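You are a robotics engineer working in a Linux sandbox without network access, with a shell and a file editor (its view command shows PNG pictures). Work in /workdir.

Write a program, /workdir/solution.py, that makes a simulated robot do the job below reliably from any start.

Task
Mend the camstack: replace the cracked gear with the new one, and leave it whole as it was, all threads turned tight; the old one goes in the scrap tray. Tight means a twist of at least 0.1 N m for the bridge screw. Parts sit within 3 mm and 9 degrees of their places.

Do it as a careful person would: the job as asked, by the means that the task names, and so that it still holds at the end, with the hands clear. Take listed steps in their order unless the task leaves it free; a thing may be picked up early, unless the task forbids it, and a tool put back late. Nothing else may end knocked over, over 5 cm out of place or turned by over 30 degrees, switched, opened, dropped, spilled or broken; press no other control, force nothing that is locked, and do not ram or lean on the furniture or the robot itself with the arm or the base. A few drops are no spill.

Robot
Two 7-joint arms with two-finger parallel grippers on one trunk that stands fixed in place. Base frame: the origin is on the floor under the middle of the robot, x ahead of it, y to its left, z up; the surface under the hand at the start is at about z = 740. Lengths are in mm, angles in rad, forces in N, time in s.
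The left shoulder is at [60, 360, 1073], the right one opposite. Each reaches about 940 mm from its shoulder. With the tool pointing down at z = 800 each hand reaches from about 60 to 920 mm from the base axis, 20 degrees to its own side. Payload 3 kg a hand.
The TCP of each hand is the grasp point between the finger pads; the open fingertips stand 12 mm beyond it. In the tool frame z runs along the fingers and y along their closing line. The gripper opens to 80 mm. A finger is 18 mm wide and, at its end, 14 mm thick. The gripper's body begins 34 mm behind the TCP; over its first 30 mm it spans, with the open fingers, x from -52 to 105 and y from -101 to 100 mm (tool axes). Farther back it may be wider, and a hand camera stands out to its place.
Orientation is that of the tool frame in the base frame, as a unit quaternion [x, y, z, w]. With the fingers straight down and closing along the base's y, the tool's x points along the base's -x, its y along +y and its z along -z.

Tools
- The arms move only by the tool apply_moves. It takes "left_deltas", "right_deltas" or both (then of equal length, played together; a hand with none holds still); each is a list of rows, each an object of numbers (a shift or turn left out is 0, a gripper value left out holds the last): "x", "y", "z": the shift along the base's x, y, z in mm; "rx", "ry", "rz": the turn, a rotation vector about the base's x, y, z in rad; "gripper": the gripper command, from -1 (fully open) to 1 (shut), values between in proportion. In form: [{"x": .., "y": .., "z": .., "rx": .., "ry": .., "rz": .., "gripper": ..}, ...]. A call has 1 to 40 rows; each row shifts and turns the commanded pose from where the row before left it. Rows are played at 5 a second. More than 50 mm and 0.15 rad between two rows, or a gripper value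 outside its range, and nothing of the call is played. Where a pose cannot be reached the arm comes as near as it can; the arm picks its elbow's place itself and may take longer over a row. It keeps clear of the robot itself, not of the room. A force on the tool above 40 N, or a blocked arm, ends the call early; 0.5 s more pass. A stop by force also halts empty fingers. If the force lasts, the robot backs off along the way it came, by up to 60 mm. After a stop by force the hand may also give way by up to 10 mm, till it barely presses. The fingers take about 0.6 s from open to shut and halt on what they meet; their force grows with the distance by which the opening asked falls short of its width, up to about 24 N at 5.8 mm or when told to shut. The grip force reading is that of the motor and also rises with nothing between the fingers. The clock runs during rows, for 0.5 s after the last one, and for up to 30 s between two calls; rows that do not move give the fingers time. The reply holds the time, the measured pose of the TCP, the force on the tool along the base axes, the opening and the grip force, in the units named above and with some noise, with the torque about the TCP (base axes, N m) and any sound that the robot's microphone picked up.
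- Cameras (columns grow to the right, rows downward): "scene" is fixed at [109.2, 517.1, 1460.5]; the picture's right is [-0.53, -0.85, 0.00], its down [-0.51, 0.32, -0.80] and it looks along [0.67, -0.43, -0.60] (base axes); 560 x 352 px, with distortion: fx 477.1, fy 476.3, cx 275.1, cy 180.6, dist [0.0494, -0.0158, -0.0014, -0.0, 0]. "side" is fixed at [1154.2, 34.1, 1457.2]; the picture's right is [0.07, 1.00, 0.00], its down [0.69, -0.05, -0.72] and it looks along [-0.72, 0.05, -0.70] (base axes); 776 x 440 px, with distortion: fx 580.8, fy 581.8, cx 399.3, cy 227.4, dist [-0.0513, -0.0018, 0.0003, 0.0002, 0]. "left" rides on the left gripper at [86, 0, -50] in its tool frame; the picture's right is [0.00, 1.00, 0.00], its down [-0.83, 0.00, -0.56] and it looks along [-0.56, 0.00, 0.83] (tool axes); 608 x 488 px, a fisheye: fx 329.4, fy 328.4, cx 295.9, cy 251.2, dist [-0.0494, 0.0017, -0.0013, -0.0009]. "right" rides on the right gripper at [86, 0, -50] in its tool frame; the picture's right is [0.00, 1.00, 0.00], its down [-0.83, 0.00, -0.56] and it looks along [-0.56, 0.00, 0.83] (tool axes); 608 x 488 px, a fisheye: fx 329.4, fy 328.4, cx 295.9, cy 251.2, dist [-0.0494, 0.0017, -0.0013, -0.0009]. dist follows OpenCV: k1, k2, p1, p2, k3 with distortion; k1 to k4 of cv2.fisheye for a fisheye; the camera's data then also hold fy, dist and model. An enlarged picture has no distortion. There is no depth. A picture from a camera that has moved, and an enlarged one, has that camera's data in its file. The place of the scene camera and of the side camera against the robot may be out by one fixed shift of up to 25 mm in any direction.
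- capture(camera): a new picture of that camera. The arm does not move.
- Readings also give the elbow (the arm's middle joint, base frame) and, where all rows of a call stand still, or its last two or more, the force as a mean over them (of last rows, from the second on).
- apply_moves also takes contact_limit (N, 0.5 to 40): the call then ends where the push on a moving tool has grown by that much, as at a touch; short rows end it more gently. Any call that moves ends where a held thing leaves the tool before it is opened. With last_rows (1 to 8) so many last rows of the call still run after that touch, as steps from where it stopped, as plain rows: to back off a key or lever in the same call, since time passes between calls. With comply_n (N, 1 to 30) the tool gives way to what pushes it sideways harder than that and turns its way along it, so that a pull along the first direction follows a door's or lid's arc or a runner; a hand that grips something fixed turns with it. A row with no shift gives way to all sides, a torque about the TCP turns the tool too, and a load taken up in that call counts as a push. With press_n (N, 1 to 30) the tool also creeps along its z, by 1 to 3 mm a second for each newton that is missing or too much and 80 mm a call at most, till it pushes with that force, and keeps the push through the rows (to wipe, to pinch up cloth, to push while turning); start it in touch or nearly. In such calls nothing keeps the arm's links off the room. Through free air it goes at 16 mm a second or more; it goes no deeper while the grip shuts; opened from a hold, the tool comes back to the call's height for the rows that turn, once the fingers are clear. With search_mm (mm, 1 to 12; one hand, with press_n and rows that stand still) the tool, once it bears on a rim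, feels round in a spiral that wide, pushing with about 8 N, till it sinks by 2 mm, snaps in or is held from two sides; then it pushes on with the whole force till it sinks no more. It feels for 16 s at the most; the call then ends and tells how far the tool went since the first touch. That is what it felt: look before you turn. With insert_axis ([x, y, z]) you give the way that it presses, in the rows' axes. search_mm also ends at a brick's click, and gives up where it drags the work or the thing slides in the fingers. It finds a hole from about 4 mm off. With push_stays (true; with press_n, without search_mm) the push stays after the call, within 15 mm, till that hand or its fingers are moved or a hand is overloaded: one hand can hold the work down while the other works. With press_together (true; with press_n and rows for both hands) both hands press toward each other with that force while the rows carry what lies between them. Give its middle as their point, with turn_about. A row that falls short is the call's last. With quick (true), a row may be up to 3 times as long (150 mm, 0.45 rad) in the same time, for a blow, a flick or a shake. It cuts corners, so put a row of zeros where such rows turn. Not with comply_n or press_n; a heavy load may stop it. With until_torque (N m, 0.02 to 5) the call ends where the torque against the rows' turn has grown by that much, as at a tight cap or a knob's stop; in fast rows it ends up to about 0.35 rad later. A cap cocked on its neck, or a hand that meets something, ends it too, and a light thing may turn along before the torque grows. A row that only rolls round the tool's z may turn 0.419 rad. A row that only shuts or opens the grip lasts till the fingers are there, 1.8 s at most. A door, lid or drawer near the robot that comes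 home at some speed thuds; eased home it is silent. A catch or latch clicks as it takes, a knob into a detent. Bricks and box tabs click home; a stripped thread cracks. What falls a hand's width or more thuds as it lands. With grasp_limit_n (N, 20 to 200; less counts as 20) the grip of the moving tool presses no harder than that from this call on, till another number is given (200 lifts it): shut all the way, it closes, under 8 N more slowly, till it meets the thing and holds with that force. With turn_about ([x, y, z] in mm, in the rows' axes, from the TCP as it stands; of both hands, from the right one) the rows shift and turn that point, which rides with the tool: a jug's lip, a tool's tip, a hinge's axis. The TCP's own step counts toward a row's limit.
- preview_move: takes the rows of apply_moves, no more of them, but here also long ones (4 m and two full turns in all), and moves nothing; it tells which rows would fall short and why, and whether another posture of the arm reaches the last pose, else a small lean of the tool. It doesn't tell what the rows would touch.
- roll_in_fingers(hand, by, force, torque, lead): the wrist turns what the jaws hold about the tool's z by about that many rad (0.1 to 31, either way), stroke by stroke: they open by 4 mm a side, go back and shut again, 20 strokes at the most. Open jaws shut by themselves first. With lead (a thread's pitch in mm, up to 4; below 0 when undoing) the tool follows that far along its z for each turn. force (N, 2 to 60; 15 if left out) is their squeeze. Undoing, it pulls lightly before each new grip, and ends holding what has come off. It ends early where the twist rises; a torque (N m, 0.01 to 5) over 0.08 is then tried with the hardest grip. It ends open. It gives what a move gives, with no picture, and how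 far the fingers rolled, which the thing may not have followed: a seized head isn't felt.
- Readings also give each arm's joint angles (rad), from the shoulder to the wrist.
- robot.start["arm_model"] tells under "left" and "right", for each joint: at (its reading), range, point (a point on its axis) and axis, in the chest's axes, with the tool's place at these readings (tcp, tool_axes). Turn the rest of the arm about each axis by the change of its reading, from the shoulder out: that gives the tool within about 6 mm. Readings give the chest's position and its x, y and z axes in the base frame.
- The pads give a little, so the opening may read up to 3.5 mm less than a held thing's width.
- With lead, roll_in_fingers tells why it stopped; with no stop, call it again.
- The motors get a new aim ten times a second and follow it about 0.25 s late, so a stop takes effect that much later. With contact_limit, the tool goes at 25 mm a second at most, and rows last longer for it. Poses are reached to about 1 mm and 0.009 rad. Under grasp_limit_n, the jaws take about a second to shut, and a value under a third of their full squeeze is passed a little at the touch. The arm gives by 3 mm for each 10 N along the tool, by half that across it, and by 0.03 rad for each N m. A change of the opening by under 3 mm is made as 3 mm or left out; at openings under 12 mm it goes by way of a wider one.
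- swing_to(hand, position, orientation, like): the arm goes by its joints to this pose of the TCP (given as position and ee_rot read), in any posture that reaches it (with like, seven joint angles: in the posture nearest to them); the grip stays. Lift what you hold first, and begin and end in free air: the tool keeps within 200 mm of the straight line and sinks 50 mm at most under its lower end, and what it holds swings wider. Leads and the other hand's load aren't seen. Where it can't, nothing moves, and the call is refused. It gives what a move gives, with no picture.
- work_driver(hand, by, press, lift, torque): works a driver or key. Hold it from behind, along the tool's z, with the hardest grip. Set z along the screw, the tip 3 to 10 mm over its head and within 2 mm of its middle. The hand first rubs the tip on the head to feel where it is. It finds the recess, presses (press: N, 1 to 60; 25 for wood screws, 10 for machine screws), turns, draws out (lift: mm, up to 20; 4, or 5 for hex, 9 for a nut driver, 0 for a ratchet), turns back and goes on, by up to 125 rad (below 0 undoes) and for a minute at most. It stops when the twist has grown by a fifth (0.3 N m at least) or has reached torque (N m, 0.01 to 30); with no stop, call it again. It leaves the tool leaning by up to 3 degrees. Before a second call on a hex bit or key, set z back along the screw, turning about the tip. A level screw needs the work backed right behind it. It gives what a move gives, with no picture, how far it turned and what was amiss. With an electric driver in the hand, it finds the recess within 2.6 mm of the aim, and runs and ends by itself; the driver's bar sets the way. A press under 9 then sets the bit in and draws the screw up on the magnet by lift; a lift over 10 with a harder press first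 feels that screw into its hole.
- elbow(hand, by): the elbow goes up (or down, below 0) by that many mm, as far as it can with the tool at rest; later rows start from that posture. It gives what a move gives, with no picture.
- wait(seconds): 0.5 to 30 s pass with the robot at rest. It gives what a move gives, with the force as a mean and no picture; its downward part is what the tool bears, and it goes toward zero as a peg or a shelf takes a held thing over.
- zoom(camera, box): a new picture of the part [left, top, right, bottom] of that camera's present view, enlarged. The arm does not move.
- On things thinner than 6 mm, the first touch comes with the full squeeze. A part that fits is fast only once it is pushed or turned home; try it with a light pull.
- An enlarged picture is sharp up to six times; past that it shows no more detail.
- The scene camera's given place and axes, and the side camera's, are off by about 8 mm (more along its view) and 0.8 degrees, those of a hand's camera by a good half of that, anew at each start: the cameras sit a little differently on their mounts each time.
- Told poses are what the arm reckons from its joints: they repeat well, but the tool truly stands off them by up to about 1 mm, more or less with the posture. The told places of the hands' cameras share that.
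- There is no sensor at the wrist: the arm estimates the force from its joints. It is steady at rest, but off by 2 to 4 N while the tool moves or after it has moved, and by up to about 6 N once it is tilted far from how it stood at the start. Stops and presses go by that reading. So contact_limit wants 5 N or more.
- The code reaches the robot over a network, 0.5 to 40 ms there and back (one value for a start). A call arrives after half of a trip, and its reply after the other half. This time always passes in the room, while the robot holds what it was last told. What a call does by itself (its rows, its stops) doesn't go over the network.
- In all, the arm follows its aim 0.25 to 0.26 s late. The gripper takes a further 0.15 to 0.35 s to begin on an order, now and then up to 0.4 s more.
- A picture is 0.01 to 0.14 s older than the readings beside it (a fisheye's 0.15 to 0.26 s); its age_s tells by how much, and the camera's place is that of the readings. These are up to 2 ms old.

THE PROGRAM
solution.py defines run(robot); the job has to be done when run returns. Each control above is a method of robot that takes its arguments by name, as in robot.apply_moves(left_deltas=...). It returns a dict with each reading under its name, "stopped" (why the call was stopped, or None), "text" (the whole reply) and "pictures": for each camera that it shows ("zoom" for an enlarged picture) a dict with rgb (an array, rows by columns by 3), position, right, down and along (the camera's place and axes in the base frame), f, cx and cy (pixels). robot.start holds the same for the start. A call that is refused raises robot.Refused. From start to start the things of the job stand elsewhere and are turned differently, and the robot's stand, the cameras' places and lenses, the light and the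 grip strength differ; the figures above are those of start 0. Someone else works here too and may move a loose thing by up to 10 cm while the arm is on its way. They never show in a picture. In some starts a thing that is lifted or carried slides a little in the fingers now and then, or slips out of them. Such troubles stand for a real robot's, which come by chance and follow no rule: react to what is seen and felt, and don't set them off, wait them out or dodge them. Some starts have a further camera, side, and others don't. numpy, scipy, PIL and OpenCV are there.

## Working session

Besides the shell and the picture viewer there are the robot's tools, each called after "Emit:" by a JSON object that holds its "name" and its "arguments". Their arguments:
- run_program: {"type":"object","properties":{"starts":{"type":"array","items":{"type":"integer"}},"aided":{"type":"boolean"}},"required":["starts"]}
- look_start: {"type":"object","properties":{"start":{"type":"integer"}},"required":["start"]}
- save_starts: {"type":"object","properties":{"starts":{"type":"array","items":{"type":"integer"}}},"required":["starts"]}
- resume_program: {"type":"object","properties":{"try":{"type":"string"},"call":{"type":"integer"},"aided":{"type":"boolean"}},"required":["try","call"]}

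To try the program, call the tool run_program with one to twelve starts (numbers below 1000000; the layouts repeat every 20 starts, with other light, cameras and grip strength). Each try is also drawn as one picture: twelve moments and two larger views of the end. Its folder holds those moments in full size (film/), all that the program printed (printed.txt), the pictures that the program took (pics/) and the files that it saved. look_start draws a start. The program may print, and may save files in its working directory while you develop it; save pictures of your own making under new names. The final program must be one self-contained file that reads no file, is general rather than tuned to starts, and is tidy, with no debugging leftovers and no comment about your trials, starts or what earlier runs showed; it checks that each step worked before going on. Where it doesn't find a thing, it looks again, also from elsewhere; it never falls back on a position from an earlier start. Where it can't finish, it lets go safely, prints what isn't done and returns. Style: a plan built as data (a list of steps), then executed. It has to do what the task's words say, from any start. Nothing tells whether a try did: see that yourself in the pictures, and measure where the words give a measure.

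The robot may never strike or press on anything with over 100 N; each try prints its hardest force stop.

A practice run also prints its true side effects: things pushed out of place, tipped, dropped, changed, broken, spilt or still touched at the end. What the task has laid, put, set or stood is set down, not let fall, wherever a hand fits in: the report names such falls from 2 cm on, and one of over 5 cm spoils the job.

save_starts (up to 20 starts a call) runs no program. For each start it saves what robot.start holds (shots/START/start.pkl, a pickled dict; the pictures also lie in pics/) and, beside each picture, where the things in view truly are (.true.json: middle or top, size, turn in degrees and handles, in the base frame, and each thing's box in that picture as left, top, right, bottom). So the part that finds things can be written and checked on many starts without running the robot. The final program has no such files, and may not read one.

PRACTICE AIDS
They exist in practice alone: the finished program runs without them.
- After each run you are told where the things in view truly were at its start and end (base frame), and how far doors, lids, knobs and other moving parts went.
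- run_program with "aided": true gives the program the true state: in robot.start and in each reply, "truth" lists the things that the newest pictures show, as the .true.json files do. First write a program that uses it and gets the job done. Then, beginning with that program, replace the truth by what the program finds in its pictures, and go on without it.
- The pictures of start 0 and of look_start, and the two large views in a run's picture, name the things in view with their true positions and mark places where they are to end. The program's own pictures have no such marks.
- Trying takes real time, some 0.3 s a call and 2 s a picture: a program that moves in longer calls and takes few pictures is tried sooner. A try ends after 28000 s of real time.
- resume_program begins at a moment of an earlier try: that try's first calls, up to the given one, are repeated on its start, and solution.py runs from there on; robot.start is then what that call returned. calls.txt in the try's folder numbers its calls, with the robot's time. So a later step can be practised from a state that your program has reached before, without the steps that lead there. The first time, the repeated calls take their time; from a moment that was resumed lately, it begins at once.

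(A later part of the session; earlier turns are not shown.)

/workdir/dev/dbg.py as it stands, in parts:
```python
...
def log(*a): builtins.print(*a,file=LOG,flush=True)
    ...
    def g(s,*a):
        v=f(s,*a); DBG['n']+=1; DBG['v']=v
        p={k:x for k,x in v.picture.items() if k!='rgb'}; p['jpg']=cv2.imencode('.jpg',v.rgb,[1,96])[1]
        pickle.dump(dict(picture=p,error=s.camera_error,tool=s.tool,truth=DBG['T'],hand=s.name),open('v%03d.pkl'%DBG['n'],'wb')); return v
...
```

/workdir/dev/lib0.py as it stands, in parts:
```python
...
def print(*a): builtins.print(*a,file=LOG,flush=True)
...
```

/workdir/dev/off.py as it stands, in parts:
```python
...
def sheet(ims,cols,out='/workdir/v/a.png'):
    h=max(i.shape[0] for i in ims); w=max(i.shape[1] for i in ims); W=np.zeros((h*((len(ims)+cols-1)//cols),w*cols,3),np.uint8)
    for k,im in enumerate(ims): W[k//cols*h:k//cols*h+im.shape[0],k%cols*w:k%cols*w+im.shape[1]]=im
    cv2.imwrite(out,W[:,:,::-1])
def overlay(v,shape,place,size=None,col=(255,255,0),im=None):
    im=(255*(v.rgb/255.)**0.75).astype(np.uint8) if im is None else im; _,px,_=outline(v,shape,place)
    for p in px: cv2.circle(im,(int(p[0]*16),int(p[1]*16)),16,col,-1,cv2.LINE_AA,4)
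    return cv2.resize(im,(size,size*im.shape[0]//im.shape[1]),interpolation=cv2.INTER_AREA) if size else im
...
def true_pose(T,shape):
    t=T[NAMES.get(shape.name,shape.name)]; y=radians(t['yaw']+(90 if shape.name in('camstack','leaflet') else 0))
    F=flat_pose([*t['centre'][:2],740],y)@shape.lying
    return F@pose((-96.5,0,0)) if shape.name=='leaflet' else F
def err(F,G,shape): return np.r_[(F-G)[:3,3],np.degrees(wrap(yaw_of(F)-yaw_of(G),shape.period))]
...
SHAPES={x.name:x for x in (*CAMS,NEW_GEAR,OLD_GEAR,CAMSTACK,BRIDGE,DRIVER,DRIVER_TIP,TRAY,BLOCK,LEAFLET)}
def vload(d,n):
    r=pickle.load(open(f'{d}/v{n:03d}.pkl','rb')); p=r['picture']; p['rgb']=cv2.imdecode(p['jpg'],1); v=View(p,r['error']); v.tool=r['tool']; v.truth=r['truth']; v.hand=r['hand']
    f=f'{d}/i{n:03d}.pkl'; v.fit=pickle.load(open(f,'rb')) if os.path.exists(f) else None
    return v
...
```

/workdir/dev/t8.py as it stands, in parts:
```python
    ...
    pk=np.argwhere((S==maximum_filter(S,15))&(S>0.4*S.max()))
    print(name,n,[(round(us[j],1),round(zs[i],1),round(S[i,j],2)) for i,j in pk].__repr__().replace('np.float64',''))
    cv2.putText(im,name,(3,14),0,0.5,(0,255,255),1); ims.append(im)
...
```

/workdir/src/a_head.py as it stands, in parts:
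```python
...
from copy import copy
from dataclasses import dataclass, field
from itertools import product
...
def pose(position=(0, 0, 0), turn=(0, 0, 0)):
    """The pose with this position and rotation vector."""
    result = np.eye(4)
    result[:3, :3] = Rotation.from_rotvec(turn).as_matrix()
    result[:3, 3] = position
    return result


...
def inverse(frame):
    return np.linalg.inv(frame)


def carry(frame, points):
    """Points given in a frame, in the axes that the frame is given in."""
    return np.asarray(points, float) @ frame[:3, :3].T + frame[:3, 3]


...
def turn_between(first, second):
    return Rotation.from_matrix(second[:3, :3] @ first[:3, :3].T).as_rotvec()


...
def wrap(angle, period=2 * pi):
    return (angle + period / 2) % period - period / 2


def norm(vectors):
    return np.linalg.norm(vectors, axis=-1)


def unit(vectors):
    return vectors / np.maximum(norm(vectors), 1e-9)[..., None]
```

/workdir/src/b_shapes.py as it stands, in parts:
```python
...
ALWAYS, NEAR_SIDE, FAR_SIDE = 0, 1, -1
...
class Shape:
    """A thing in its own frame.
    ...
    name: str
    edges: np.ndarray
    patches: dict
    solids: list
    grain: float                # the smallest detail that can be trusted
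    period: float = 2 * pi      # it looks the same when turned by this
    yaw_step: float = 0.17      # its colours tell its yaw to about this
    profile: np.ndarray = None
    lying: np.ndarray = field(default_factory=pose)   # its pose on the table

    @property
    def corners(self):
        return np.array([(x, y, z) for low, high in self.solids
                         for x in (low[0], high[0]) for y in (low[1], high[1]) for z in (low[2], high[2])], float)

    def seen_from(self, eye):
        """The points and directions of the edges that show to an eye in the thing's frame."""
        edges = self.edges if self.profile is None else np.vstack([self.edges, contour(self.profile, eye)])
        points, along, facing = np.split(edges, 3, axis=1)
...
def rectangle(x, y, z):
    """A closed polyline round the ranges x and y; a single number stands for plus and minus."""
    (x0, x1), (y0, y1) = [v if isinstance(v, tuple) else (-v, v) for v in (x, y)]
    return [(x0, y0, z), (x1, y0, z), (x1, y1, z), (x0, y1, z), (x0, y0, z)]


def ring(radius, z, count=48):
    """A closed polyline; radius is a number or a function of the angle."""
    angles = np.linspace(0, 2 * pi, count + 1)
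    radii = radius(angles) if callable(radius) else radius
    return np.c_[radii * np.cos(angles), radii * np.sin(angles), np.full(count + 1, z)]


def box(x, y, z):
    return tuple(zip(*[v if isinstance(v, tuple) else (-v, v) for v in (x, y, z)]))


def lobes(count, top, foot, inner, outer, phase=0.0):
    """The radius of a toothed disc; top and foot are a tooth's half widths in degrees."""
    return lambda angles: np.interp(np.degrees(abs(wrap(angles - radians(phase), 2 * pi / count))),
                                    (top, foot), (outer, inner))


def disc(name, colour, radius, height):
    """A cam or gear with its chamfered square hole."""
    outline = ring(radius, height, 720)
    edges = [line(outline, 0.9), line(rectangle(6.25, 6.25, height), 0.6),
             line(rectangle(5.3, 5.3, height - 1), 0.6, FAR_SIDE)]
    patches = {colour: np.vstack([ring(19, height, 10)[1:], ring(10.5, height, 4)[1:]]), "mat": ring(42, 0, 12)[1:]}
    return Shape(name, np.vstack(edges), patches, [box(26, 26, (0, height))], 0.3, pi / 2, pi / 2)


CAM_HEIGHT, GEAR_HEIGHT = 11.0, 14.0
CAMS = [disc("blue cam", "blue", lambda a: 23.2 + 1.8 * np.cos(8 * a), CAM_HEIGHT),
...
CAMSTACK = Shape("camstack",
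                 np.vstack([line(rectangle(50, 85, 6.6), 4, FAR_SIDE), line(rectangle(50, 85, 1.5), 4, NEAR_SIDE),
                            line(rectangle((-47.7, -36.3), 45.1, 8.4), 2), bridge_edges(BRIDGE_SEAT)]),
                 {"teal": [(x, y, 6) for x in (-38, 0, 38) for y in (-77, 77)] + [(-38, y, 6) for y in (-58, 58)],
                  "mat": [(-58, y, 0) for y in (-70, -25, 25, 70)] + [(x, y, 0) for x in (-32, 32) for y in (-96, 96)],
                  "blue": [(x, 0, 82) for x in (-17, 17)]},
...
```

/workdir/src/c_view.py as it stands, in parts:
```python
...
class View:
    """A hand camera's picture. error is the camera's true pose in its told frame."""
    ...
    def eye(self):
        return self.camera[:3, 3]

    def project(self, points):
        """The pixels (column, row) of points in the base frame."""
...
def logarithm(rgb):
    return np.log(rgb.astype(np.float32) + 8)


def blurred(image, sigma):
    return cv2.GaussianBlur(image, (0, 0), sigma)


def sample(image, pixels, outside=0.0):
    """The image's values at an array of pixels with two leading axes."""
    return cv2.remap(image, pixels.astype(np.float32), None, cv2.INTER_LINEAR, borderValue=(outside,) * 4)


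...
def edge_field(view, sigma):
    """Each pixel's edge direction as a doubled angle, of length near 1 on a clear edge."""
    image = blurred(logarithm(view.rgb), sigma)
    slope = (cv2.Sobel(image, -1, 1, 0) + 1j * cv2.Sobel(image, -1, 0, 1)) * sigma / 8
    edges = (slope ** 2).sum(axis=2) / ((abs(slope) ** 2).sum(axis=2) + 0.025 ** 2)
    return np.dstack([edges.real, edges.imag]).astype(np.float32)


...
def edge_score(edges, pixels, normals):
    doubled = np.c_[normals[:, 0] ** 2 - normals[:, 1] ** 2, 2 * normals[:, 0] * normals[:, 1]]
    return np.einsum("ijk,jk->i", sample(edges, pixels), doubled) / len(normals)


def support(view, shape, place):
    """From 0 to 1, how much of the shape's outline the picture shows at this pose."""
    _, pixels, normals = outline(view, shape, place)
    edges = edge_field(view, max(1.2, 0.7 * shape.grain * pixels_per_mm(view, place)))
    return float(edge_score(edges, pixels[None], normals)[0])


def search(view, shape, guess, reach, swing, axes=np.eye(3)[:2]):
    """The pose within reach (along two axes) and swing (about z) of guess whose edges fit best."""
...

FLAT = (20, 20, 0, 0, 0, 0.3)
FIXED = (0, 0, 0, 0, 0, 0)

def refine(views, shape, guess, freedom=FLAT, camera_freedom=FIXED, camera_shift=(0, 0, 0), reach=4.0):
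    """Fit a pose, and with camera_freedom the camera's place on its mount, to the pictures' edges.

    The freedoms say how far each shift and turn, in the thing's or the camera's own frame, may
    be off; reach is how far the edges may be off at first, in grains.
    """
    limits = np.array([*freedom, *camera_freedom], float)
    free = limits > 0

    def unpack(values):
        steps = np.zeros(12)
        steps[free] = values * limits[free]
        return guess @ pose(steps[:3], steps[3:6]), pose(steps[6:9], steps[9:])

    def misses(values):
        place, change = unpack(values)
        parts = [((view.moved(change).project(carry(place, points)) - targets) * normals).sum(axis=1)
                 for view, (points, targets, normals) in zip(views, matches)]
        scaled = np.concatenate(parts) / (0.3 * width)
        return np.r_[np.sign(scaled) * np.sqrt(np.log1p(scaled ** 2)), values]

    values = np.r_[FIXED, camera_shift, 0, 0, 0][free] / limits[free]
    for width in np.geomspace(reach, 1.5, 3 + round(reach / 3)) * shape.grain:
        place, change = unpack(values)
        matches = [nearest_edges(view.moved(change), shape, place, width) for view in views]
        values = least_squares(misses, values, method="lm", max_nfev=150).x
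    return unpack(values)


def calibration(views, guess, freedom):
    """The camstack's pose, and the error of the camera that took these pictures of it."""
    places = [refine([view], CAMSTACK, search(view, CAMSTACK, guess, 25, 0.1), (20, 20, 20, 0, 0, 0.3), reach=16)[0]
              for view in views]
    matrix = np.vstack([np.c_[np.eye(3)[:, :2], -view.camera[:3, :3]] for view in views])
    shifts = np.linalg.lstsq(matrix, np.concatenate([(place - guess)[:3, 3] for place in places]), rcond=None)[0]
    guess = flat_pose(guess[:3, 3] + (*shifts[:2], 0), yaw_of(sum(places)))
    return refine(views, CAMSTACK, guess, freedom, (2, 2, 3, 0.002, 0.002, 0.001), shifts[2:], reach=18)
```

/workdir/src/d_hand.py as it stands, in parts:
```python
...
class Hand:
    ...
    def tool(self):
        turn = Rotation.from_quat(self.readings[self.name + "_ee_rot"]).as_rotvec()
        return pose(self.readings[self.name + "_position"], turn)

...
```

View /workdir/v/a.png

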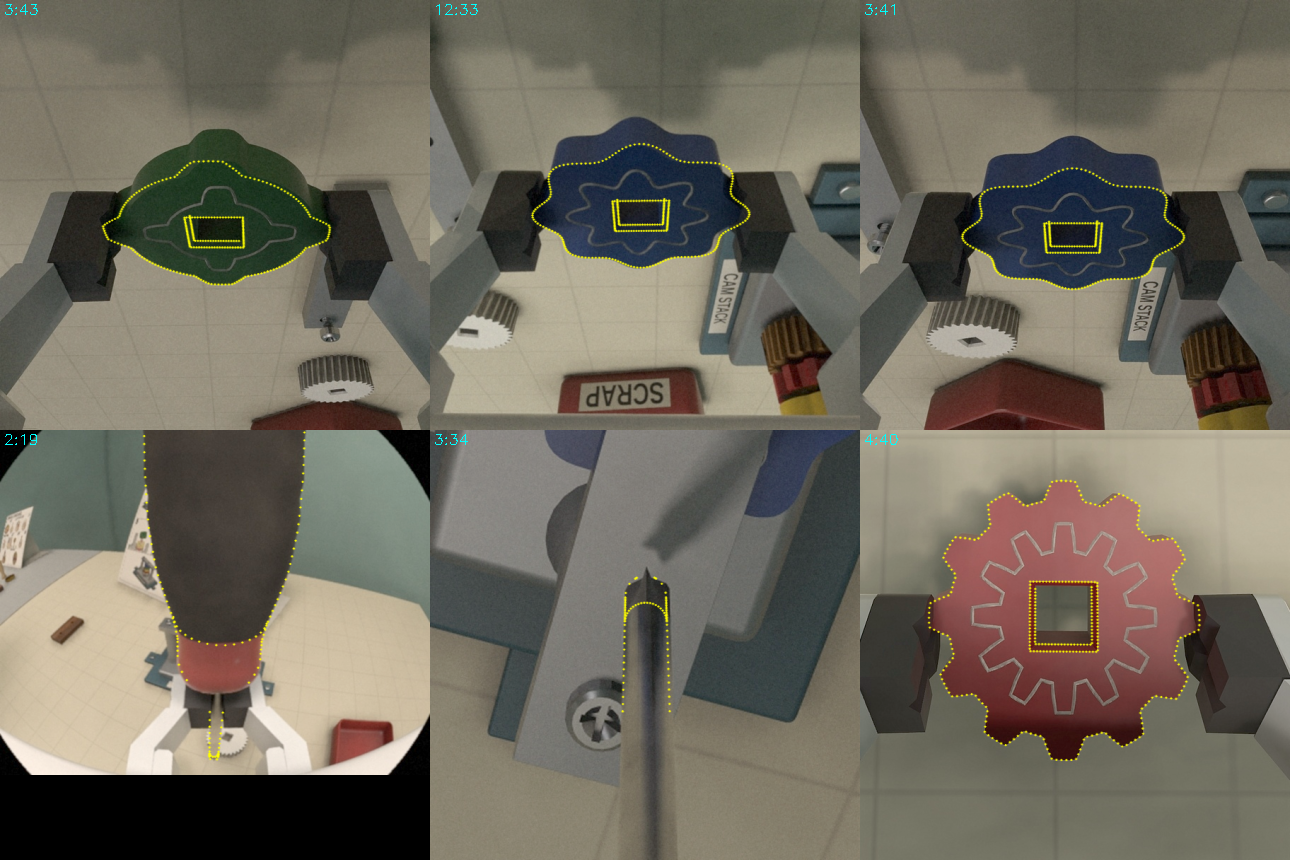

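```bash
cd /workdir; python3 - <<'E'
def sub(p,a,b,n=1):
    s=open(p).read(); assert s.count(a)>=1,(p,a); open(p,'w').write(s.replace(a,b) if n==0 else s.replace(a,b,n))
sub('src/a_head.py','from dataclasses import dataclass, field','from dataclasses import dataclass, field, replace')
sub('src/b_shapes.py','''    lying: np.ndarray = field(default_factory=pose)   # its pose on the table
''','''    lying: np.ndarray = field(default_factory=pose)   # its pose on the table
    mounted: "Shape" = None     # what shows of it on the shaft
''')
sub('src/b_shapes.py','''    outline = ring(radius, height, 720)
    edges = [line(outline, 0.9), line(rectangle(6.25, 6.25, height), 0.6),
             line(rectangle(5.3, 5.3, height - 1), 0.6, FAR_SIDE)]
''','''    rim = line(ring(radius, height, 720), 0.9)
    edges = [rim, line(ring(radius, 0, 720), 1.3, NEAR_SIDE), line(rectangle(6.25, 6.25, height), 0.6),
             line(rectangle(5.3, 5.3, height - 1), 0.6, FAR_SIDE)]
''')
sub('src/b_shapes.py','''    return Shape(name, np.vstack(edges), patches, [box(26, 26, (0, height))], 0.3, pi / 2, pi / 2)
''','''    shape = Shape(name, np.vstack(edges), patches, [box(26, 26, (0, height))], 0.3, pi / 2, pi / 2)
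    return replace(shape, mounted=replace(shape, edges=rim))
''')
sub('src/c_view.py','(2, 2, 3, 0.002, 0.002, 0.001)','(2, 2, 3, 0.002, 0, 0)')
E
cat > dev/t10.py <<'E'
exec(open('/workdir/dev/off.py').read())
import re
run=sys.argv[1]
for d in sorted(glob.glob(f'/workdir/runs/{run}_start*')):
    V=[vload(d,k) for k in (3,4,5,6)]; T={t['name']:t for t in V[0].truth}; V=[View(v.picture) for v in V]
    p,e=calibration(V,true_pose(T,CAMSTACK),FLAT); print(d,err(p,true_pose(T,CAMSTACK),CAMSTACK),e[:3,3])
    for line in open(d+'/log.txt'):
        m=re.match(r'\s+v(\d+) l inspect (.* cam|.* gear|bridge) (\S+) (OK|NO)',line)
        if not m or float(m[3])<0.3: continue
        v=vload(d,int(m[1])); f=v.fit; w=View(v.picture,e); sh=SHAPES[f['shape']]; g=f['guess']
        if 'in tool' in line:
            q=refine([w],sh,search(w,sh,g,6,0.12,v.tool[:3,::2].T),(5,5,2,.03,.03,.2))[0]
            print('  ',m[1],sh.name,'hand',m[3],'-> %.2f'%support(w,sh,q),(inverse(v.tool)@f['place'])[:3,3].round(1),(inverse(v.tool)@q)[:3,3].round(1),np.degrees(turn_between(g,q)).round(1))
        else:
            if g[2,3]>750 and sh.mounted: sh=sh.mounted
            q=refine([w],sh,search(w,sh,g,*f['a'][:2]))[0]
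            print('  ',m[1],sh.name,'z%.0f'%g[2,3],m[3],'-> %.2f'%support(w,sh,q),f['place'][:2,3].round(1),q[:2,3].round(1),np.degrees(turn_between(f['place'],q)[2]).round(1),line.split('T[')[-1].strip())
E
python3 dev/t10.py 023
```

```text
/workdir/runs/023_start12 [-0.55 -1.19  0.   -0.01] [-0.68  2.63  3.3 ]
   013 new gear z740 0.86 -> 0.84 [538.6  28. ] [537.   24.5] 1.1 537.0, 26.0, 747.0] y-105 t0
   023 bridge z823 0.68 -> 0.75 [730.   48.3] [729.4  48.6] 0.7 730.0, 50.0, 827.0] y-90 t0
   027 bridge z823 0.81 -> 0.87 [730.7  46.4] [729.5  49. ] 0.6 730.0, 50.0, 827.0] y-90 t0
   030 bridge z823 0.70 -> 0.86 [729.4  48.4] [728.9  48.5] 0.9 730.0, 50.0, 827.0] y-90 t0
   031 bridge hand 0.81 -> 0.85 [-0.5 -1.  17.9] [ 0.2 -1.5 13.8] [ 1.4 -0.6  0.6]
   032 blue cam z811 0.68 -> 0.68 [729.6  48.8] [729.3  47.9] 0.9 730.0, 50.0, 816.0] y-90 t0
   033 blue cam hand 0.52 -> 0.45 [ 3.  -0.2 14.4] [-6.5 -0.1 16.3] [-1.7  0.9  0.5]
   034 green cam z800 0.72 -> 0.59 [729.2  47.9] [728.7  47.7] 0.5 730.0, 50.0, 806.0] y-90 t0
   035 green cam hand 0.72 -> 0.52 [ 0.5 -0.9 17.1] [-0.4 -1.1 13.8] [ 0.1  0.7 -0. ]
   036 yellow cam z789 0.62 -> 0.84 [729.3  48.8] [728.8  48.5] 2.7 730.0, 50.0, 795.0] y-90 t0
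   037 yellow cam hand 0.78 -> 0.58 [-0.5 -0.9 16.8] [-0.  -0.9 12.9] [ 0.1 -0.1  7.3]
   038 red cam z778 0.51 -> 0.89 [729.5  49.6] [729.   50.1] 0.1 730.0, 50.0, 784.0] y-90 t0
/workdir/runs/023_start2 [-0.12 -0.25  0.   -0.05] [-2.05 -3.71 -7.28]
   013 new gear z740 0.87 -> 0.84 [630.  -11.9] [630.3 -13.8] 1.0 631.0, -13.0, 747.0] y80 t0
   022 bridge z823 0.72 -> 0.79 [730.3  48.2] [729.8  49.6] 0.7 730.0, 50.0, 827.0] y-90 t0
   025 bridge z823 0.78 -> 0.85 [730.8  47.6] [729.7  49.8] 0.7 730.0, 50.0, 827.0] y-90 t0
   027 bridge z823 0.81 -> 0.88 [730.   48.5] [729.7  49.3] 0.8 730.0, 50.0, 827.0] y-90 t0
   028 bridge hand 0.83 -> 0.90 [-0.   0.2 17.1] [ 0.8 -0.1 13.9] [0. 0. 0.]
   029 blue cam z811 0.60 -> 0.90 [729.9  49.4] [729.6  49.1] -0.4 730.0, 50.0, 816.0] y-90 t0
   030 blue cam hand 0.81 -> 0.81 [-0.5  0.2 16.8] [ 0.4 -0.1 13.7] [ 0.   0.1 -0.2]
   031 green cam z800 0.67 -> 0.90 [730.5  49.8] [730.2  49.8] 0.5 730.0, 50.0, 806.0] y-90 t0
   032 green cam hand 0.85 -> 0.83 [-0.3  0.  16.8] [ 0.6 -0.3 13.7] [0.2 0.1 0.5]
   033 yellow cam z789 0.63 -> 0.88 [729.6  49.1] [729.2  49.2] 0.6 730.0, 50.0, 794.0] y-90 t0
   034 yellow cam hand 0.84 -> 0.82 [ 0.7  0.1 16.5] [ 1.5 -0.2 13.5] [ 0.1 -0.   0.6]
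   035 red cam z778 0.51 -> 0.86 [730.   49.1] [729.8  49.6] 0.5 730.0, 50.0, 784.0] y-90 t0
/workdir/runs/023_start3 [0.6  0.11 0.   0.37] [ 0.69 -5.07  5.33]
   013 new gear z740 0.80 -> 0.76 [ 745.  -125.8] [ 748.8 -124.8] 0.5 747.0, -124.0, 747.0] y112 t0
   021 new gear z740 0.77 -> 0.74 [ 828.1 -169.6] [ 832.5 -168. ] 0.5 829.0, -166.0, 747.0] y112 t0
   031 bridge z823 0.75 -> 0.78 [679.9  49.9] [680.4  49.9] 0.5 680.0, 50.0, 827.0] y-90 t0
   035 bridge z823 0.82 -> 0.86 [680.5  49.9] [680.4  49.8] 0.5 680.0, 50.0, 827.0] y-90 t0
   038 bridge z823 0.80 -> 0.85 [680.3  49.8] [680.5  49.7] 0.5 680.0, 50.0, 827.0] y-90 t0
   039 bridge hand 0.76 -> 0.83 [-0.3  0.7 15.8] [-0.2  0.9 15.7] [-0.2 -0.   0.5]
   040 blue cam z811 0.79 -> 0.88 [680.7  49.2] [681.   49.2] 0.5 680.0, 50.0, 816.0] y-90 t0
   041 blue cam hand 0.75 -> 0.74 [ 0.4  0.8 14.1] [ 0.5  1.1 13.9] [0.2 0.2 0.5]
   042 green cam z800 0.74 -> 0.88 [680.3  48.3] [680.6  48.3] 0.5 680.0, 50.0, 805.0] y-90 t0
   043 green cam hand 0.54 -> 0.54 [ 2.5  0.  14.2] [ 3.2  0.2 13.7] [ 0.6 -1.9  3.5]
   044 yellow cam z789 0.77 -> 0.87 [680.4  49.1] [680.6  49. ] 0.5 680.0, 50.0, 795.0] y-90 t0
   045 yellow cam hand 0.77 -> 0.73 [ 1.1  0.5 14.9] [ 1.5  0.7 14.6] [ 0.3 -0.   1. ]
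   046 red cam z778 0.70 -> 0.87 [680.3  48.8] [680.2  48.6] 0.4 680.0, 50.0, 784.0] y-90 t0
   047 red cam z778 0.67 -> 0.86 [680.4  49.1] [680.4  48.9] 0.4 680.0, 50.0, 784.0] y-90 t0
   048 red cam z778 0.70 -> 0.86 [680.2  48.6] [680.1  48.4] 0.4 680.0, 50.0, 784.0] y-90 t0
   049 red cam z778 0.69 -> 0.85 [680.2  48.9] [680.1  48.7] 0.4 680.0, 50.0, 784.0] y-90 t0
   050 red cam hand 0.88 -> 0.87 [-4.2  1.5 16. ] [-4.   1.8 15.8] [-0.2 -0.5  0.2]
   051 cracked gear z764 0.67 -> 0.79 [680.5  49.9] [680.5  49.7] 11.7 680.0, 51.0, 771.0] y-90 t0
   052 cracked gear z764 0.63 -> 0.80 [680.3  49.2] [680.2  49. ] 22.9 680.0, 50.0, 771.0] y-90 t0
   053 cracked gear z764 0.58 -> 0.80 [679.8  47.5] [679.7  47.3] 22.9 680.0, 50.0, 771.0] y-90 t0
/workdir/runs/023_start4 [-0.31 -0.29  0.    0.29] [-6.2   3.7   7.89]
   013 new gear z740 0.86 -> 0.85 [676.5 -73.4] [677.2 -70.9] 0.3 677.0, -72.0, 747.0] y149 t0
   023 bridge z823 0.84 -> 0.87 [679.7  99.5] [679.8  99.8] 0.3 680.0, 100.0, 827.0] y-90 t0
   027 bridge z823 0.83 -> 0.89 [679.6  99.5] [679.5  99.8] 0.3 680.0, 100.0, 827.0] y-90 t0
   030 bridge z823 0.82 -> 0.85 [679.8  99.5] [679.4  99.6] 0.3 680.0, 100.0, 827.0] y-90 t0
   031 bridge hand 0.68 -> 0.86 [ 2.6 -0.3 13.1] [ 0.4 -0.8 14.1] [3.7 0.1 0.2]
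   032 blue cam z811 0.81 -> 0.92 [679.7  98.6] [679.3  98.7] 0.3 680.0, 100.0, 816.0] y-90 t0
   033 blue cam hand 0.84 -> 0.81 [ 1.3  0.1 14.1] [ 1.5 -0.8 13.7] [ 0.2 -0.1  0.4]
   034 green cam z800 0.78 -> 0.91 [680.2  99.6] [679.9  99.7] 0.3 680.0, 100.0, 806.0] y-90 t0
   035 green cam hand 0.82 -> 0.81 [ 0.1  0.  14.6] [ 0.4 -0.8 14.2] [ 0.1 -0.2  0.2]
   036 yellow cam z789 0.77 -> 0.90 [680.   99.8] [679.6 100. ] 0.3 680.0, 100.0, 795.0] y-90 t0
   037 yellow cam hand 0.84 -> 0.82 [-0.6  0.1 13.7] [-0.3 -0.7 13.2] [ 0.3 -0.2  0.2]
   038 red cam z778 0.74 -> 0.89 [679.7  99.9] [679.8 100.3] 0.1 680.0, 100.0, 784.0] y-90 t0
   039 red cam z778 0.75 -> 0.90 [679.7 100. ] [679.8 100.4] 0.1 680.0, 100.0, 784.0] y-90 t0
   040 red cam hand 0.90 -> 0.89 [-4.9  0.5 17.3] [-4.6 -0.3 16.9] [-0.6 -0.3 -0.1]
   041 cracked gear z764 0.74 -> 0.81 [679.1 100.1] [679.2 100.5] 0.1 680.0, 100.0, 771.0] y-90 t0
   042 cracked gear hand 0.85 -> 0.83 [-1.3  0.7 14.6] [-1.  -0.1 14.2] [-0.8 -0.2 -0. ]
   043 new gear z740 0.87 -> 0.86 [675.6 -72.1] [675.2 -72.1] 0.3 677.0, -72.0, 747.0] y149 t0
   044 new gear hand 0.63 -> 0.63 [-0.7  0.3 19.3] [-0.7 -0.5 19.1] [-0.1 -0.1  0.5]
   045 new gear z764 0.57 -> 0.63 [679.6  99. ] [679.4  99.3] 0.3 680.0, 100.0, 771.0] y90 t0
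   046 red cam z740 0.91 -> 0.90 [461.1  99.2] [460.8  99.3] 0.3 460.0, 100.0, 746.0] y-90 t0
   047 red cam hand 0.83 -> 0.81 [-0.5  0.  13.4] [-0.3 -0.8 13. ] [ 0.2 -0.2  0.4]
   048 red cam z778 0.70 -> 0.82 [679.9  99. ] [679.6  99.1] 0.2 680.0, 100.0, 784.0] y-92 t0
   049 yellow cam z740 0.96 -> 0.95 [560.4 359.3] [560.  359.4] 0.2 561.0, 360.0, 746.0] y-90 t0
   050 yellow cam hand 0.87 -> 0.82 [-0.1 -0.3 14.1] [ 0.1 -1.2 13.7] [ 0.2 -0.2  0.3]
   051 yellow cam z789 0.74 -> 0.87 [680.1  98.7] [679.6  98.9] 0.3 680.0, 100.0, 795.0] y-90 t0
   052 green cam z740 0.92 -> 0.89 [460.3 340.2] [460.  340.2] 0.2 460.0, 341.0, 746.0] y-90 t0
   053 green cam hand 0.84 -> 0.81 [ 0.1  0.1 13.8] [ 0.3 -0.8 13.4] [ 0.2 -0.1  0.2]
   054 green cam z800 0.75 -> 0.91 [679.6  98.8] [679.3  98.9] 0.3 680.0, 100.0, 806.0] y-90 t0
   055 blue cam z740 0.95 -> 0.94 [600.8 259.3] [600.4 259.4] 0.2 601.0, 260.0, 746.0] y-90 t0
   056 blue cam hand 0.87 -> 0.85 [-0.4  0.1 13.6] [-0.2 -0.8 13.2] [ 0.2 -0.1  0.3]
   057 blue cam z811 0.80 -> 0.93 [679.5  98.7] [679.2  98.8] 0.3 679.0, 100.0, 817.0] y-90 t0
   058 bridge z740 0.77 -> 0.81 [520.4 218.4] [520.  218.5] 0.3 520.0, 219.0, 744.0] y-89 t0
   059 bridge hand 0.83 -> 0.87 [-0.2 -0.1 13.3] [ 0.  -0.9 12.8] [ 0.1 -0.1  0.3]
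   060 bridge z823 0.83 -> 0.84 [679.4  99.6] [679.   99.7] 0.4 680.0, 101.0, 827.0] y-90 t0
   066 bridge z823 0.82 -> 0.85 [679.1  99.9] [679.2 100.2] 0.3 680.0, 101.0, 827.0] y-90 t0
   070 bridge z823 0.82 -> 0.87 [679.3  99.9] [679.2 100.2] 0.3 680.0, 101.0, 827.0] y-90 t0
```

```bash
cd /workdir; python3 - <<'E'
def sub(p,a,b,n=1):
    s=open(p).read(); assert s.count(a)>=1,(p,a); open(p,'w').write(s.replace(a,b) if n==0 else s.replace(a,b,n))
sub('src/c_view.py','''FLAT = (20, 20, 0, 0, 0, 0.3)
''','''TOOL_AXES = np.array([[0, 1, 0], [-0.83, 0, -0.56], [-0.56, 0, 0.83]])   # as a hand camera has them
FLAT = (20, 20, 0, 0, 0, 0.3)
''')
sub('src/c_view.py','pose(steps[6:9], steps[9:])','pose(steps[6:9], TOOL_AXES @ steps[9:])')
sub('src/c_view.py','(2, 2, 3, 0.002, 0, 0)','(2, 2, 3, 0.002, 0.002, 0)')
sub('src/c_view.py','''    The freedoms say how far each shift and turn, in the thing's or the camera's own frame, may
    be off; reach is how far the edges may be off at first, in grains.''','''    The freedoms say how far each shift and turn may be off: the thing's in its own frame, the
    camera's shifts in its own and its turns in the tool's. reach is how far the edges may be off
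    at first, in grains.''')
E
cat > dev/t11.py <<'E'
exec(open('/workdir/dev/off.py').read())
ims=[]
for n,ks in ((12,(33,35,37)),(3,(43,))):
    d=f'/workdir/runs/023_start{n}'
    V=[vload(d,k) for k in (3,4,5,6)]; T={t['name']:t for t in V[0].truth}; V=[View(v.picture) for v in V]
    p,e=calibration(V,true_pose(T,CAMSTACK),FLAT); print(d,err(p,true_pose(T,CAMSTACK),CAMSTACK),e[:3,3])
    for k in ks:
        v=vload(d,k); f=v.fit; w=View(v.picture,e); sh=SHAPES[f['shape']]; g=f['guess']
        s=search(w,sh,g,6,0.12,v.tool[:3,::2].T); q=refine([w],sh,s,(5,5,2,.03,.03,.2))[0]
        print(k,[((inverse(v.tool)@x)[:3,3].round(1),np.degrees(turn_between(g,x)).round(1),round(support(w,sh,x),2)) for x in (g,s,q)])
        im=overlay(w,sh,q,im=(255*(w.rgb/255.)**0.5).astype(np.uint8)); ims.append(cv2.resize(im[150:480,110:500],None,fx=2,fy=2,interpolation=cv2.INTER_CUBIC))
sheet(ims,2)
E
python3 dev/t11.py
```

```text
/workdir/runs/023_start12 [-0.4  -1.16  0.    0.1 ] [0.39 2.53 3.43]
33 [(array([-0.1,  0.1, 13.7]), array([0., 0., 0.]), 0.2), (array([-0.7,  0.1, 13.1]), array([-0. , -0. ,  3.4]), 0.45), (array([-0.8,  0. , 13. ]), array([-0.1, -0.5,  3.4]), 0.51)]
35 [(array([ 0.1, -0.5, 14.2]), array([0., 0., 0.]), 0.52), (array([ 1.3, -0.5, 13. ]), array([-0. , -0. ,  1.7]), 0.65), (array([ 1. , -0.7, 13.2]), array([ 0.2, -0.1,  0.8]), 0.71)]
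37 [(array([-0.5, -0.2, 14.2]), array([0., 0., 0.]), 0.27), (array([ 0.1, -0.2, 13. ]), array([-0. , -0. ,  3.4]), 0.58), (array([ 0.1, -0.7, 13. ]), array([ 0.2, -0.1,  3. ]), 0.77)]
/workdir/runs/023_start3 [0.63 0.15 0.   0.39] [ 1.18 -4.89  5.49]
43 [(array([ 0. , -0.2, 15. ]), array([0., 0., 0.]), 0.18), (array([ 4.2, -0.2, 13.2]), array([-0. ,  0. ,  3.4]), 0.36), (array([ 5.7,  0.4, 12.4]), array([ 1.4, -0.6,  3.5]), 0.55)]
```

View /workdir/v/a.png

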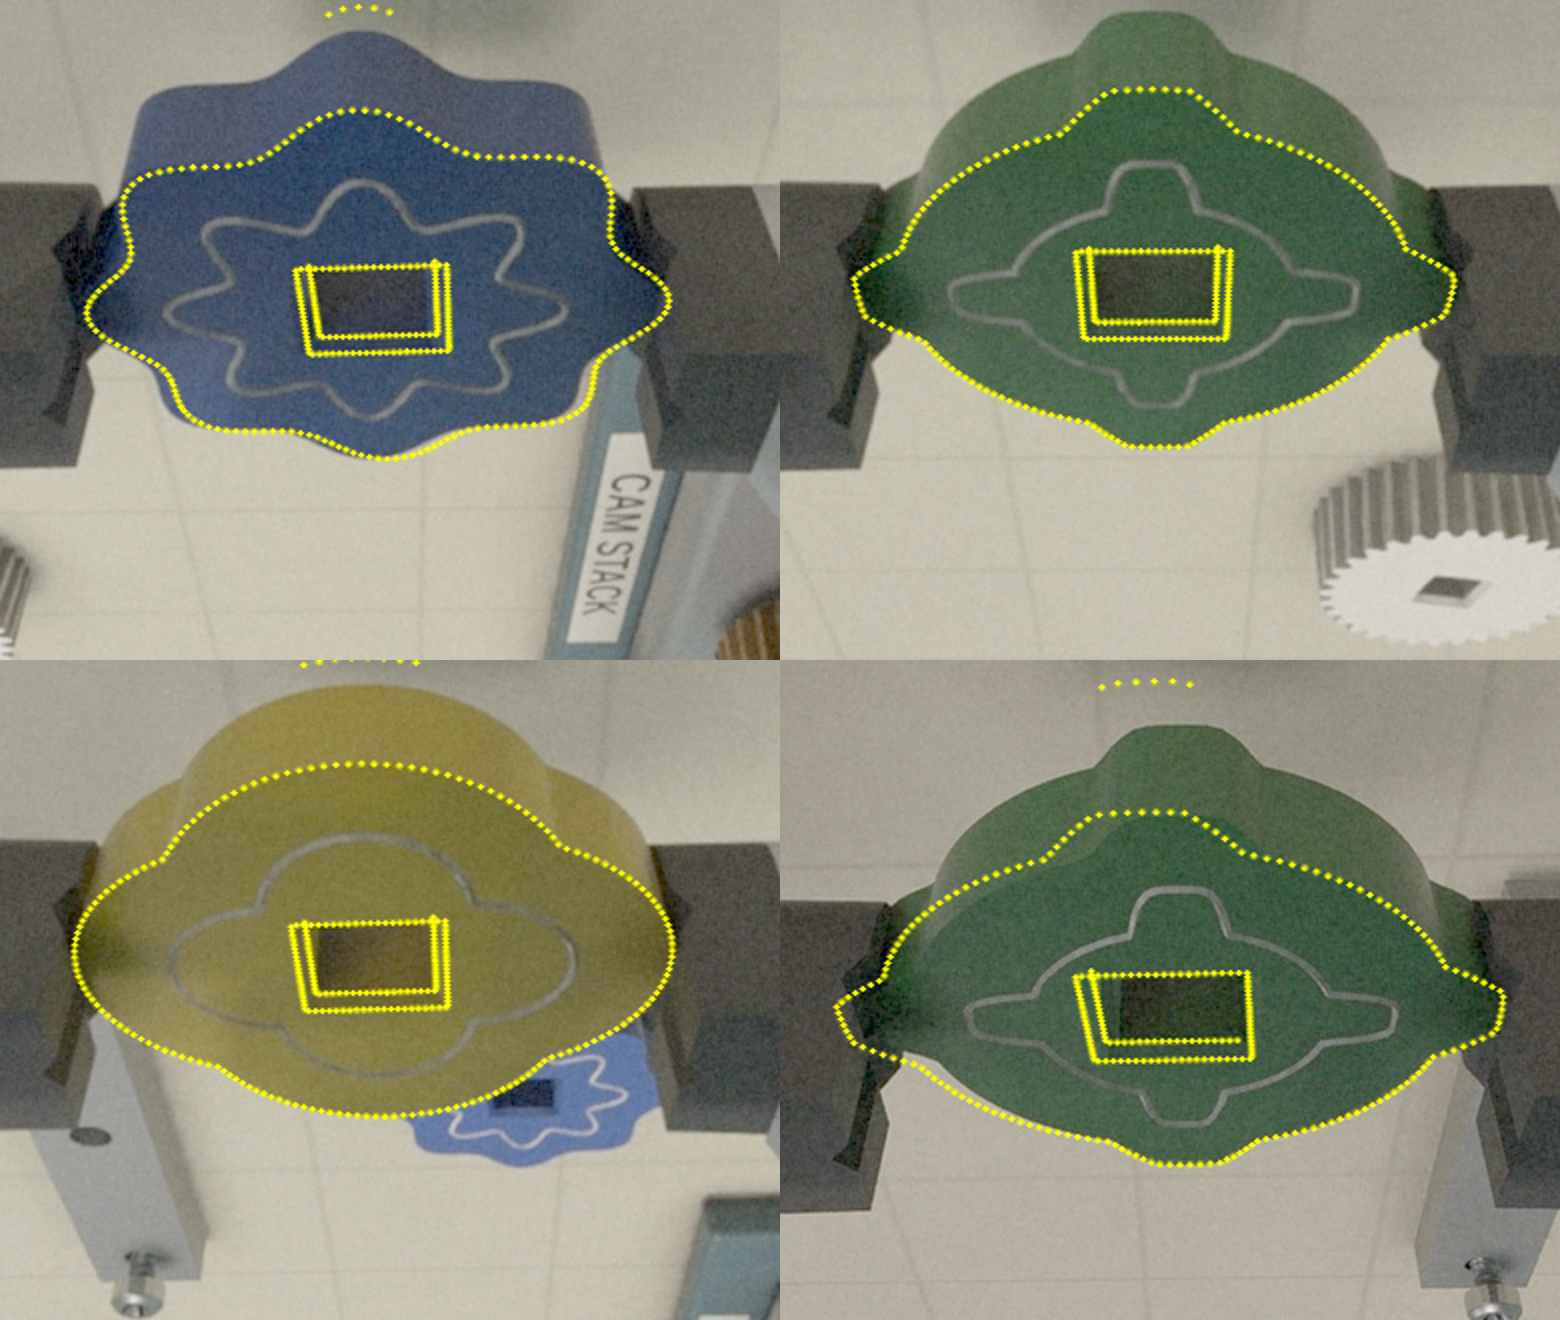

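```bash
cd /workdir; cat > dev/t12.py <<'E'
exec(open('/workdir/dev/off.py').read())
for k in (33,35,37,47,50,53,56,44,42):
    v=vload('/workdir/runs/023_start4',k); f=v.fit; sh=SHAPES[f['shape']]; P=f['place']; E=edge_field(v,1.3)
    rim=sh.mounted.edges; eye=carry(inverse(P),v.eye); out=[]
    a=np.arctan2(rim[:,1],rim[:,0]); sel=abs(wrap(a-atan2(eye[1],eye[0])))<0.8
    zs=np.arange(-2,5,0.2); im=blurred(logarithm(v.rgb),1)
    for z in zs:
        pts=rim[sel,:3].copy(); pts[:,2]=z; px=v.project(carry(P,pts)); n=unit(v.project(carry(P,pts+0.1*rim[sel,3:6]))-px)@[[0,1],[-1,0]]
        out.append(norm(sample(im,(px+n)[None])-sample(im,(px-n)[None])).mean())
    print(k,sh.name,zs[np.argmax(out)].round(1),np.max(out))
E
python3 dev/t12.py
```

```text
33 blue cam 3.0 1.0945704
35 green cam 3.0 1.0756391
37 yellow cam 3.0 0.6977399
47 red cam 3.0 0.5282132
50 yellow cam 3.0 0.46076247
53 green cam 3.0 0.6659292
56 blue cam 3.0 0.5113614
44 new gear 2.8 0.15898864
42 cracked gear 3.0 0.12560135
```

```bash
cd /workdir; python3 - <<'E'
def sub(p,a,b,n=1):
    s=open(p).read(); assert s.count(a)>=1,(p,a); open(p,'w').write(s.replace(a,b) if n==0 else s.replace(a,b,n))
sub('src/b_shapes.py','line(ring(radius, 0, 720), 1.3, NEAR_SIDE)','line(ring(radius, HUB_HEIGHT, 720), 0.9, NEAR_SIDE)')
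sub('src/b_shapes.py','CAM_HEIGHT, GEAR_HEIGHT = 11.0, 14.0','CAM_HEIGHT, GEAR_HEIGHT, HUB_HEIGHT = 11.0, 14.0, 3.0')
sub('src/b_shapes.py','"""A cam or gear with its chamfered square hole."""','"""A cam or gear with its chamfered square hole; it stands on a low hub."""')
E
cat > dev/t13.py <<'E'
exec(open('/workdir/dev/off.py').read())
import re,time
cases=[]
for d in sorted(glob.glob(f'/workdir/runs/{sys.argv[1]}_start*')):
    V=[vload(d,k) for k in (3,4,5,6)]; T={t['name']:t for t in V[0].truth}; V=[View(v.picture) for v in V]
    p,e=calibration(V,true_pose(T,CAMSTACK),FLAT)
    for line in open(d+'/log.txt'):
        m=re.match(r'\s+v(\d+) l inspect (.* cam|.* gear|bridge) (\S+) (OK|NO).*in tool',line)
        if not m: continue
        v=vload(d,int(m[1])); f=v.fit; w=View(v.picture,e); sh=SHAPES[f['shape']]; g=f['guess']
        o=f"{d.split('start')[1]:>2}:{m[1]} {sh.name[:9]:9}"
        rs=np.random.RandomState(1)
        for reach in (4,8):
          for trial in range(2):
            g2=g if trial==0 else g@pose((*rs.uniform(-3,3,1),0,0),(0,0,0.05))@pose((0,0,-3),(0.06,0,0))
            q=refine([w],sh,search(w,sh,g2,6,0.12,v.tool[:3,:2].T),(5,5,5,.1,.1,.2),reach=reach)[0]
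            o+=' | %.2f %s %s'%(support(w,sh,q),' '.join('%4.1f'%x for x in (inverse(v.tool)@q)[:3,3]),' '.join('%4.1f'%x for x in np.degrees(turn_between(g,q))))
        print(o)
E
python3 dev/t13.py 023
```

```text
12:031 bridge    | 0.85  0.2 -0.7 13.9  1.4 -0.5  0.6 | 0.64 -5.0 -0.8 14.7  2.2  0.5  0.6 | 0.85  0.2 -0.7 13.9  1.4 -0.7  0.6 | 0.69 -3.0 -0.6 15.9  3.8  0.7  0.9
12:033 blue cam  | 0.77 -0.0 -0.8 12.6  0.3  0.0  1.1 | 0.39 -2.5 -1.6 16.7  4.0  0.9  0.5 | 0.77  0.0 -0.8 12.6  0.3  0.0  1.1 | 0.39 -1.5 -1.5 15.7  3.8  1.2 -0.6
12:035 green cam | 0.77  0.9 -0.7 13.3  0.1 -0.1  0.8 | 0.40 -1.0 -0.9 17.0  3.7  0.2  0.1 | 0.77  0.9 -0.7 13.3  0.1 -0.0  0.8 | 0.42 -2.3 -1.5 18.3  3.6  1.5 -0.8
12:037 yellow ca | 0.81 -0.1 -0.7 13.1  0.1 -0.1  2.9 | 0.38 -2.9 -1.5 17.2  2.8  0.8  0.9 | 0.81 -0.1 -0.7 13.1  0.1 -0.1  2.9 | 0.46 -2.1 -1.6 16.0  2.1  1.6  2.1
 2:028 bridge    | 0.90  0.8  0.1 14.0  0.0  0.1  0.0 | 0.90  0.8  0.1 14.0  0.0  0.2  0.0 | 0.90  0.8  0.1 14.0  0.0  0.1  0.0 | 0.75 -2.3  0.3 15.6  2.2 -0.8  0.1
 2:030 blue cam  | 0.84  0.2  0.1 13.8 -0.0  0.1 -0.1 | 0.46 -1.9 -0.3 17.3  3.2  1.1 -0.9 | 0.84  0.3  0.1 13.8 -0.0  0.1 -0.1 | 0.48 -0.8 -0.4 15.9  2.4  1.4 -1.6
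 2:032 green cam | 0.87  0.4 -0.0 13.8  0.1  0.1  0.6 | 0.49 -1.1 -0.1 16.1  2.2  0.3  0.1 | 0.87  0.5 -0.0 13.8  0.2  0.2  0.6 | 0.87  0.4 -0.0 13.8  0.2  0.2  0.6
 2:034 yellow ca | 0.85  1.4  0.0 13.5  0.1  0.1  0.6 | 0.44 -1.1  0.2 17.5  3.0 -0.5 -0.1 | 0.85  1.4  0.0 13.5  0.1  0.1  0.6 | 0.49 -0.2 -0.0 16.0  2.0  0.2  0.2
 3:039 bridge    | 0.83 -0.4  1.3 15.8 -0.1 -0.0  0.5 | 0.67 -3.4  1.0 17.4  2.1  1.0  0.1 | 0.83 -0.4  1.3 15.8 -0.2 -0.0  0.5 | 0.67 -3.4  0.9 17.3  2.1  1.3  0.1
 3:041 blue cam  | 0.77  0.2  1.4 14.0  0.2  0.4  0.5 | 0.36 -1.0  1.3 16.6  3.4  0.5 -0.2 | 0.77  0.2  1.4 14.0  0.2  0.4  0.5 | 0.39 -0.6  1.1 16.0  2.9  0.8 -0.4
 3:043 green cam | 0.78  1.3  1.4 14.7  0.1  0.0  0.7 | 0.41 -0.3  1.4 17.3  2.7  0.2  1.1 | 0.78  1.3  1.4 14.7  0.1  0.1  0.6 | 0.41 -0.1  1.3 17.3  3.0  0.3  0.6
 3:045 yellow ca | 0.81  1.1  1.1 14.9  0.2  0.1  0.7 | 0.44 -0.7  0.9 17.7  2.7  0.7  0.7 | 0.81  1.0  1.1 14.9  0.2  0.1  0.6 | 0.47 -0.5  0.8 17.2  2.2  1.1  0.6
 3:050 red cam   | 0.84 -4.2  2.2 15.9 -0.1 -0.5  0.3 | 0.84 -4.2  2.2 15.9 -0.1 -0.5  0.3 | 0.84 -4.2  2.2 15.9 -0.1 -0.5  0.3 | 0.84 -4.2  2.2 15.9 -0.1 -0.5  0.3
 4:031 bridge    | 0.87  0.3  0.1 14.4  4.0 -0.0  0.3 | 0.68 -2.1  0.2 14.9  4.4 -0.2  0.3 | 0.87  0.3  0.1 14.4  4.0 -0.0  0.3 | 0.70 -2.0  0.2 14.9  4.3 -0.6  0.3
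 4:033 blue cam  | 0.82  1.3  0.0 14.0  0.3  0.2  0.4 | 0.43 -0.2 -0.3 17.4  3.9  1.2 -0.9 | 0.82  1.3  0.0 14.0  0.3  0.2  0.4 | 0.49  1.2 -0.6 15.5  3.1  1.8 -1.3
 4:035 green cam | 0.84  0.2 -0.0 14.5  0.2  0.0  0.3 | 0.50 -1.1 -0.0 16.8  2.4  0.3 -0.6 | 0.84  0.1 -0.0 14.5  0.2  0.0  0.3 | 0.50 -1.0  0.1 16.7  2.4  0.1 -0.2
 4:037 yellow ca | 0.85 -0.6  0.1 13.6  0.3  0.1  0.2 | 0.43 -2.1  0.2 16.8  3.5 -0.4 -1.2 | 0.85 -0.6  0.1 13.6  0.3  0.1  0.2 | 0.49 -1.8 -0.0 15.9  2.3  0.6 -0.5
 4:040 red cam   | 0.86 -4.9  0.5 17.2 -0.4 -0.3  0.1 | 0.86 -4.9  0.5 17.2 -0.4 -0.3  0.1 | 0.86 -4.9  0.5 17.2 -0.4 -0.3  0.1 | 0.86 -4.9  0.5 17.2 -0.4 -0.3  0.1
 4:042 cracked g | 0.70 -1.3  0.7 14.5 -0.5 -0.2  0.1 | 0.41 -2.2 -0.5 15.5  3.8 -0.6 -0.3 | 0.70 -1.3  0.7 14.5 -0.5 -0.2  0.1 | 0.70 -1.3  0.7 14.5 -0.5 -0.2  0.1
 4:044 new gear  | 0.47 -0.9  0.3 19.4  0.1  0.1  0.5 | 0.12 -6.0  2.6 23.1 -2.1 -2.6  3.4 | 0.47 -0.9  0.3 19.3  0.1  0.1  0.6 | 0.13 -4.9  2.5 22.2 -2.3 -1.7  3.1
 4:047 red cam   | 0.77 -0.5  0.0 13.3  0.3  0.1  0.4 | 0.31 -1.0 -0.2 15.4  3.5  0.6 -0.5 | 0.78 -0.5  0.0 13.4  0.3  0.1  0.4 | 0.40  0.1  0.1 14.4  3.9 -0.1  0.6
 4:050 yellow ca | 0.86 -0.1 -0.3 14.0  0.2  0.1  0.2 | 0.49 -1.7 -0.7 17.0  2.9  1.4 -0.6 | 0.86 -0.1 -0.3 14.0  0.2  0.1  0.2 | 0.51 -1.5 -0.6 16.3  2.0  1.1 -0.3
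 4:053 green cam | 0.84  0.1  0.1 13.7  0.2  0.2  0.2 | 0.48 -1.1 -0.1 15.9  2.4  0.8 -0.5 | 0.84  0.1  0.1 13.7  0.2  0.2  0.2 | 0.52 -0.9  0.0 15.6  2.3  0.4 -0.3
 4:056 blue cam  | 0.84 -0.4  0.1 13.5  0.2  0.2  0.3 | 0.44 -1.1  0.0 15.5  2.9  0.4  0.3 | 0.84 -0.4  0.1 13.5  0.3  0.2  0.3 | 0.84 -0.4  0.1 13.5  0.3  0.2  0.3
 4:059 bridge    | 0.87 -0.2 -0.1 13.2  0.1  0.1  0.3 | 0.54  1.1  0.9 15.5  4.2 -2.8  1.4 | 0.87 -0.2 -0.1 13.2  0.1  0.1  0.3 | 0.87 -0.2 -0.1 13.2  0.1  0.1  0.3
```

```bash
cd /workdir; cat > dev/t12.py <<'E'
exec(open('/workdir/dev/off.py').read())
for k in (44,42,43,78,77):
    v=vload('/workdir/runs/023_start4',k); f=v.fit; sh=SHAPES[f['shape']]; P=f['place']; E=edge_field(v,1.3); best=[]
    for ph in np.arange(-5.6,5.7,0.7):
      rim=line(ring(lobes(32,1.4,4.2,23.2,26,ph),0,720),0.5,NEAR_SIDE); eye=carry(inverse(P),v.eye)
      a=np.arctan2(rim[:,1],rim[:,0]); sel=(abs(wrap(a-atan2(eye[1],eye[0])))<0.9)&(((eye-rim[:,:3])*rim[:,6:]).sum(1)>0)
      for z in np.arange(1,5,0.25):
        pts=rim[sel,:3].copy(); pts[:,2]=z; px=v.project(carry(P,pts)); n=unit(v.project(carry(P,pts+0.1*rim[sel,3:6]))-px)@[[0,1],[-1,0]]
        best.append((round(float(edge_score(E,px[None],n)[0]),2),round(ph,1),z))
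    print(k,sh.name,str(sorted(best)[::-1][:4]).replace('np.float64',''))
E
python3 dev/t12.py
```

```text
44 new gear [(0.03, (4.9), (3.25)), (0.03, (4.9), (3.0)), (0.02, (5.6), (3.0)), (0.02, (5.6), (2.75))]
42 cracked gear [(0.19, (1.4), (4.75)), (0.19, (1.4), (4.5)), (0.18, (1.4), (4.25)), (0.18, (1.4), (4.0))]
43 new gear [(0.19, (0.0), (1.0)), (0.18, (0.0), (1.25)), (0.14, (0.0), (1.5)), (0.13, (-0.7), (1.0))]
78 cracked gear [(0.09, (-0.7), (1.0)), (0.08, (0.0), (1.0)), (0.06, (-1.4), (1.0)), (0.04, (0.7), (1.0))]
77 cracked gear [(0.2, (-0.7), (1.0)), (0.15, (-0.7), (1.25)), (0.15, (-1.4), (1.0)), (0.14, (5.6), (2.0))]
```

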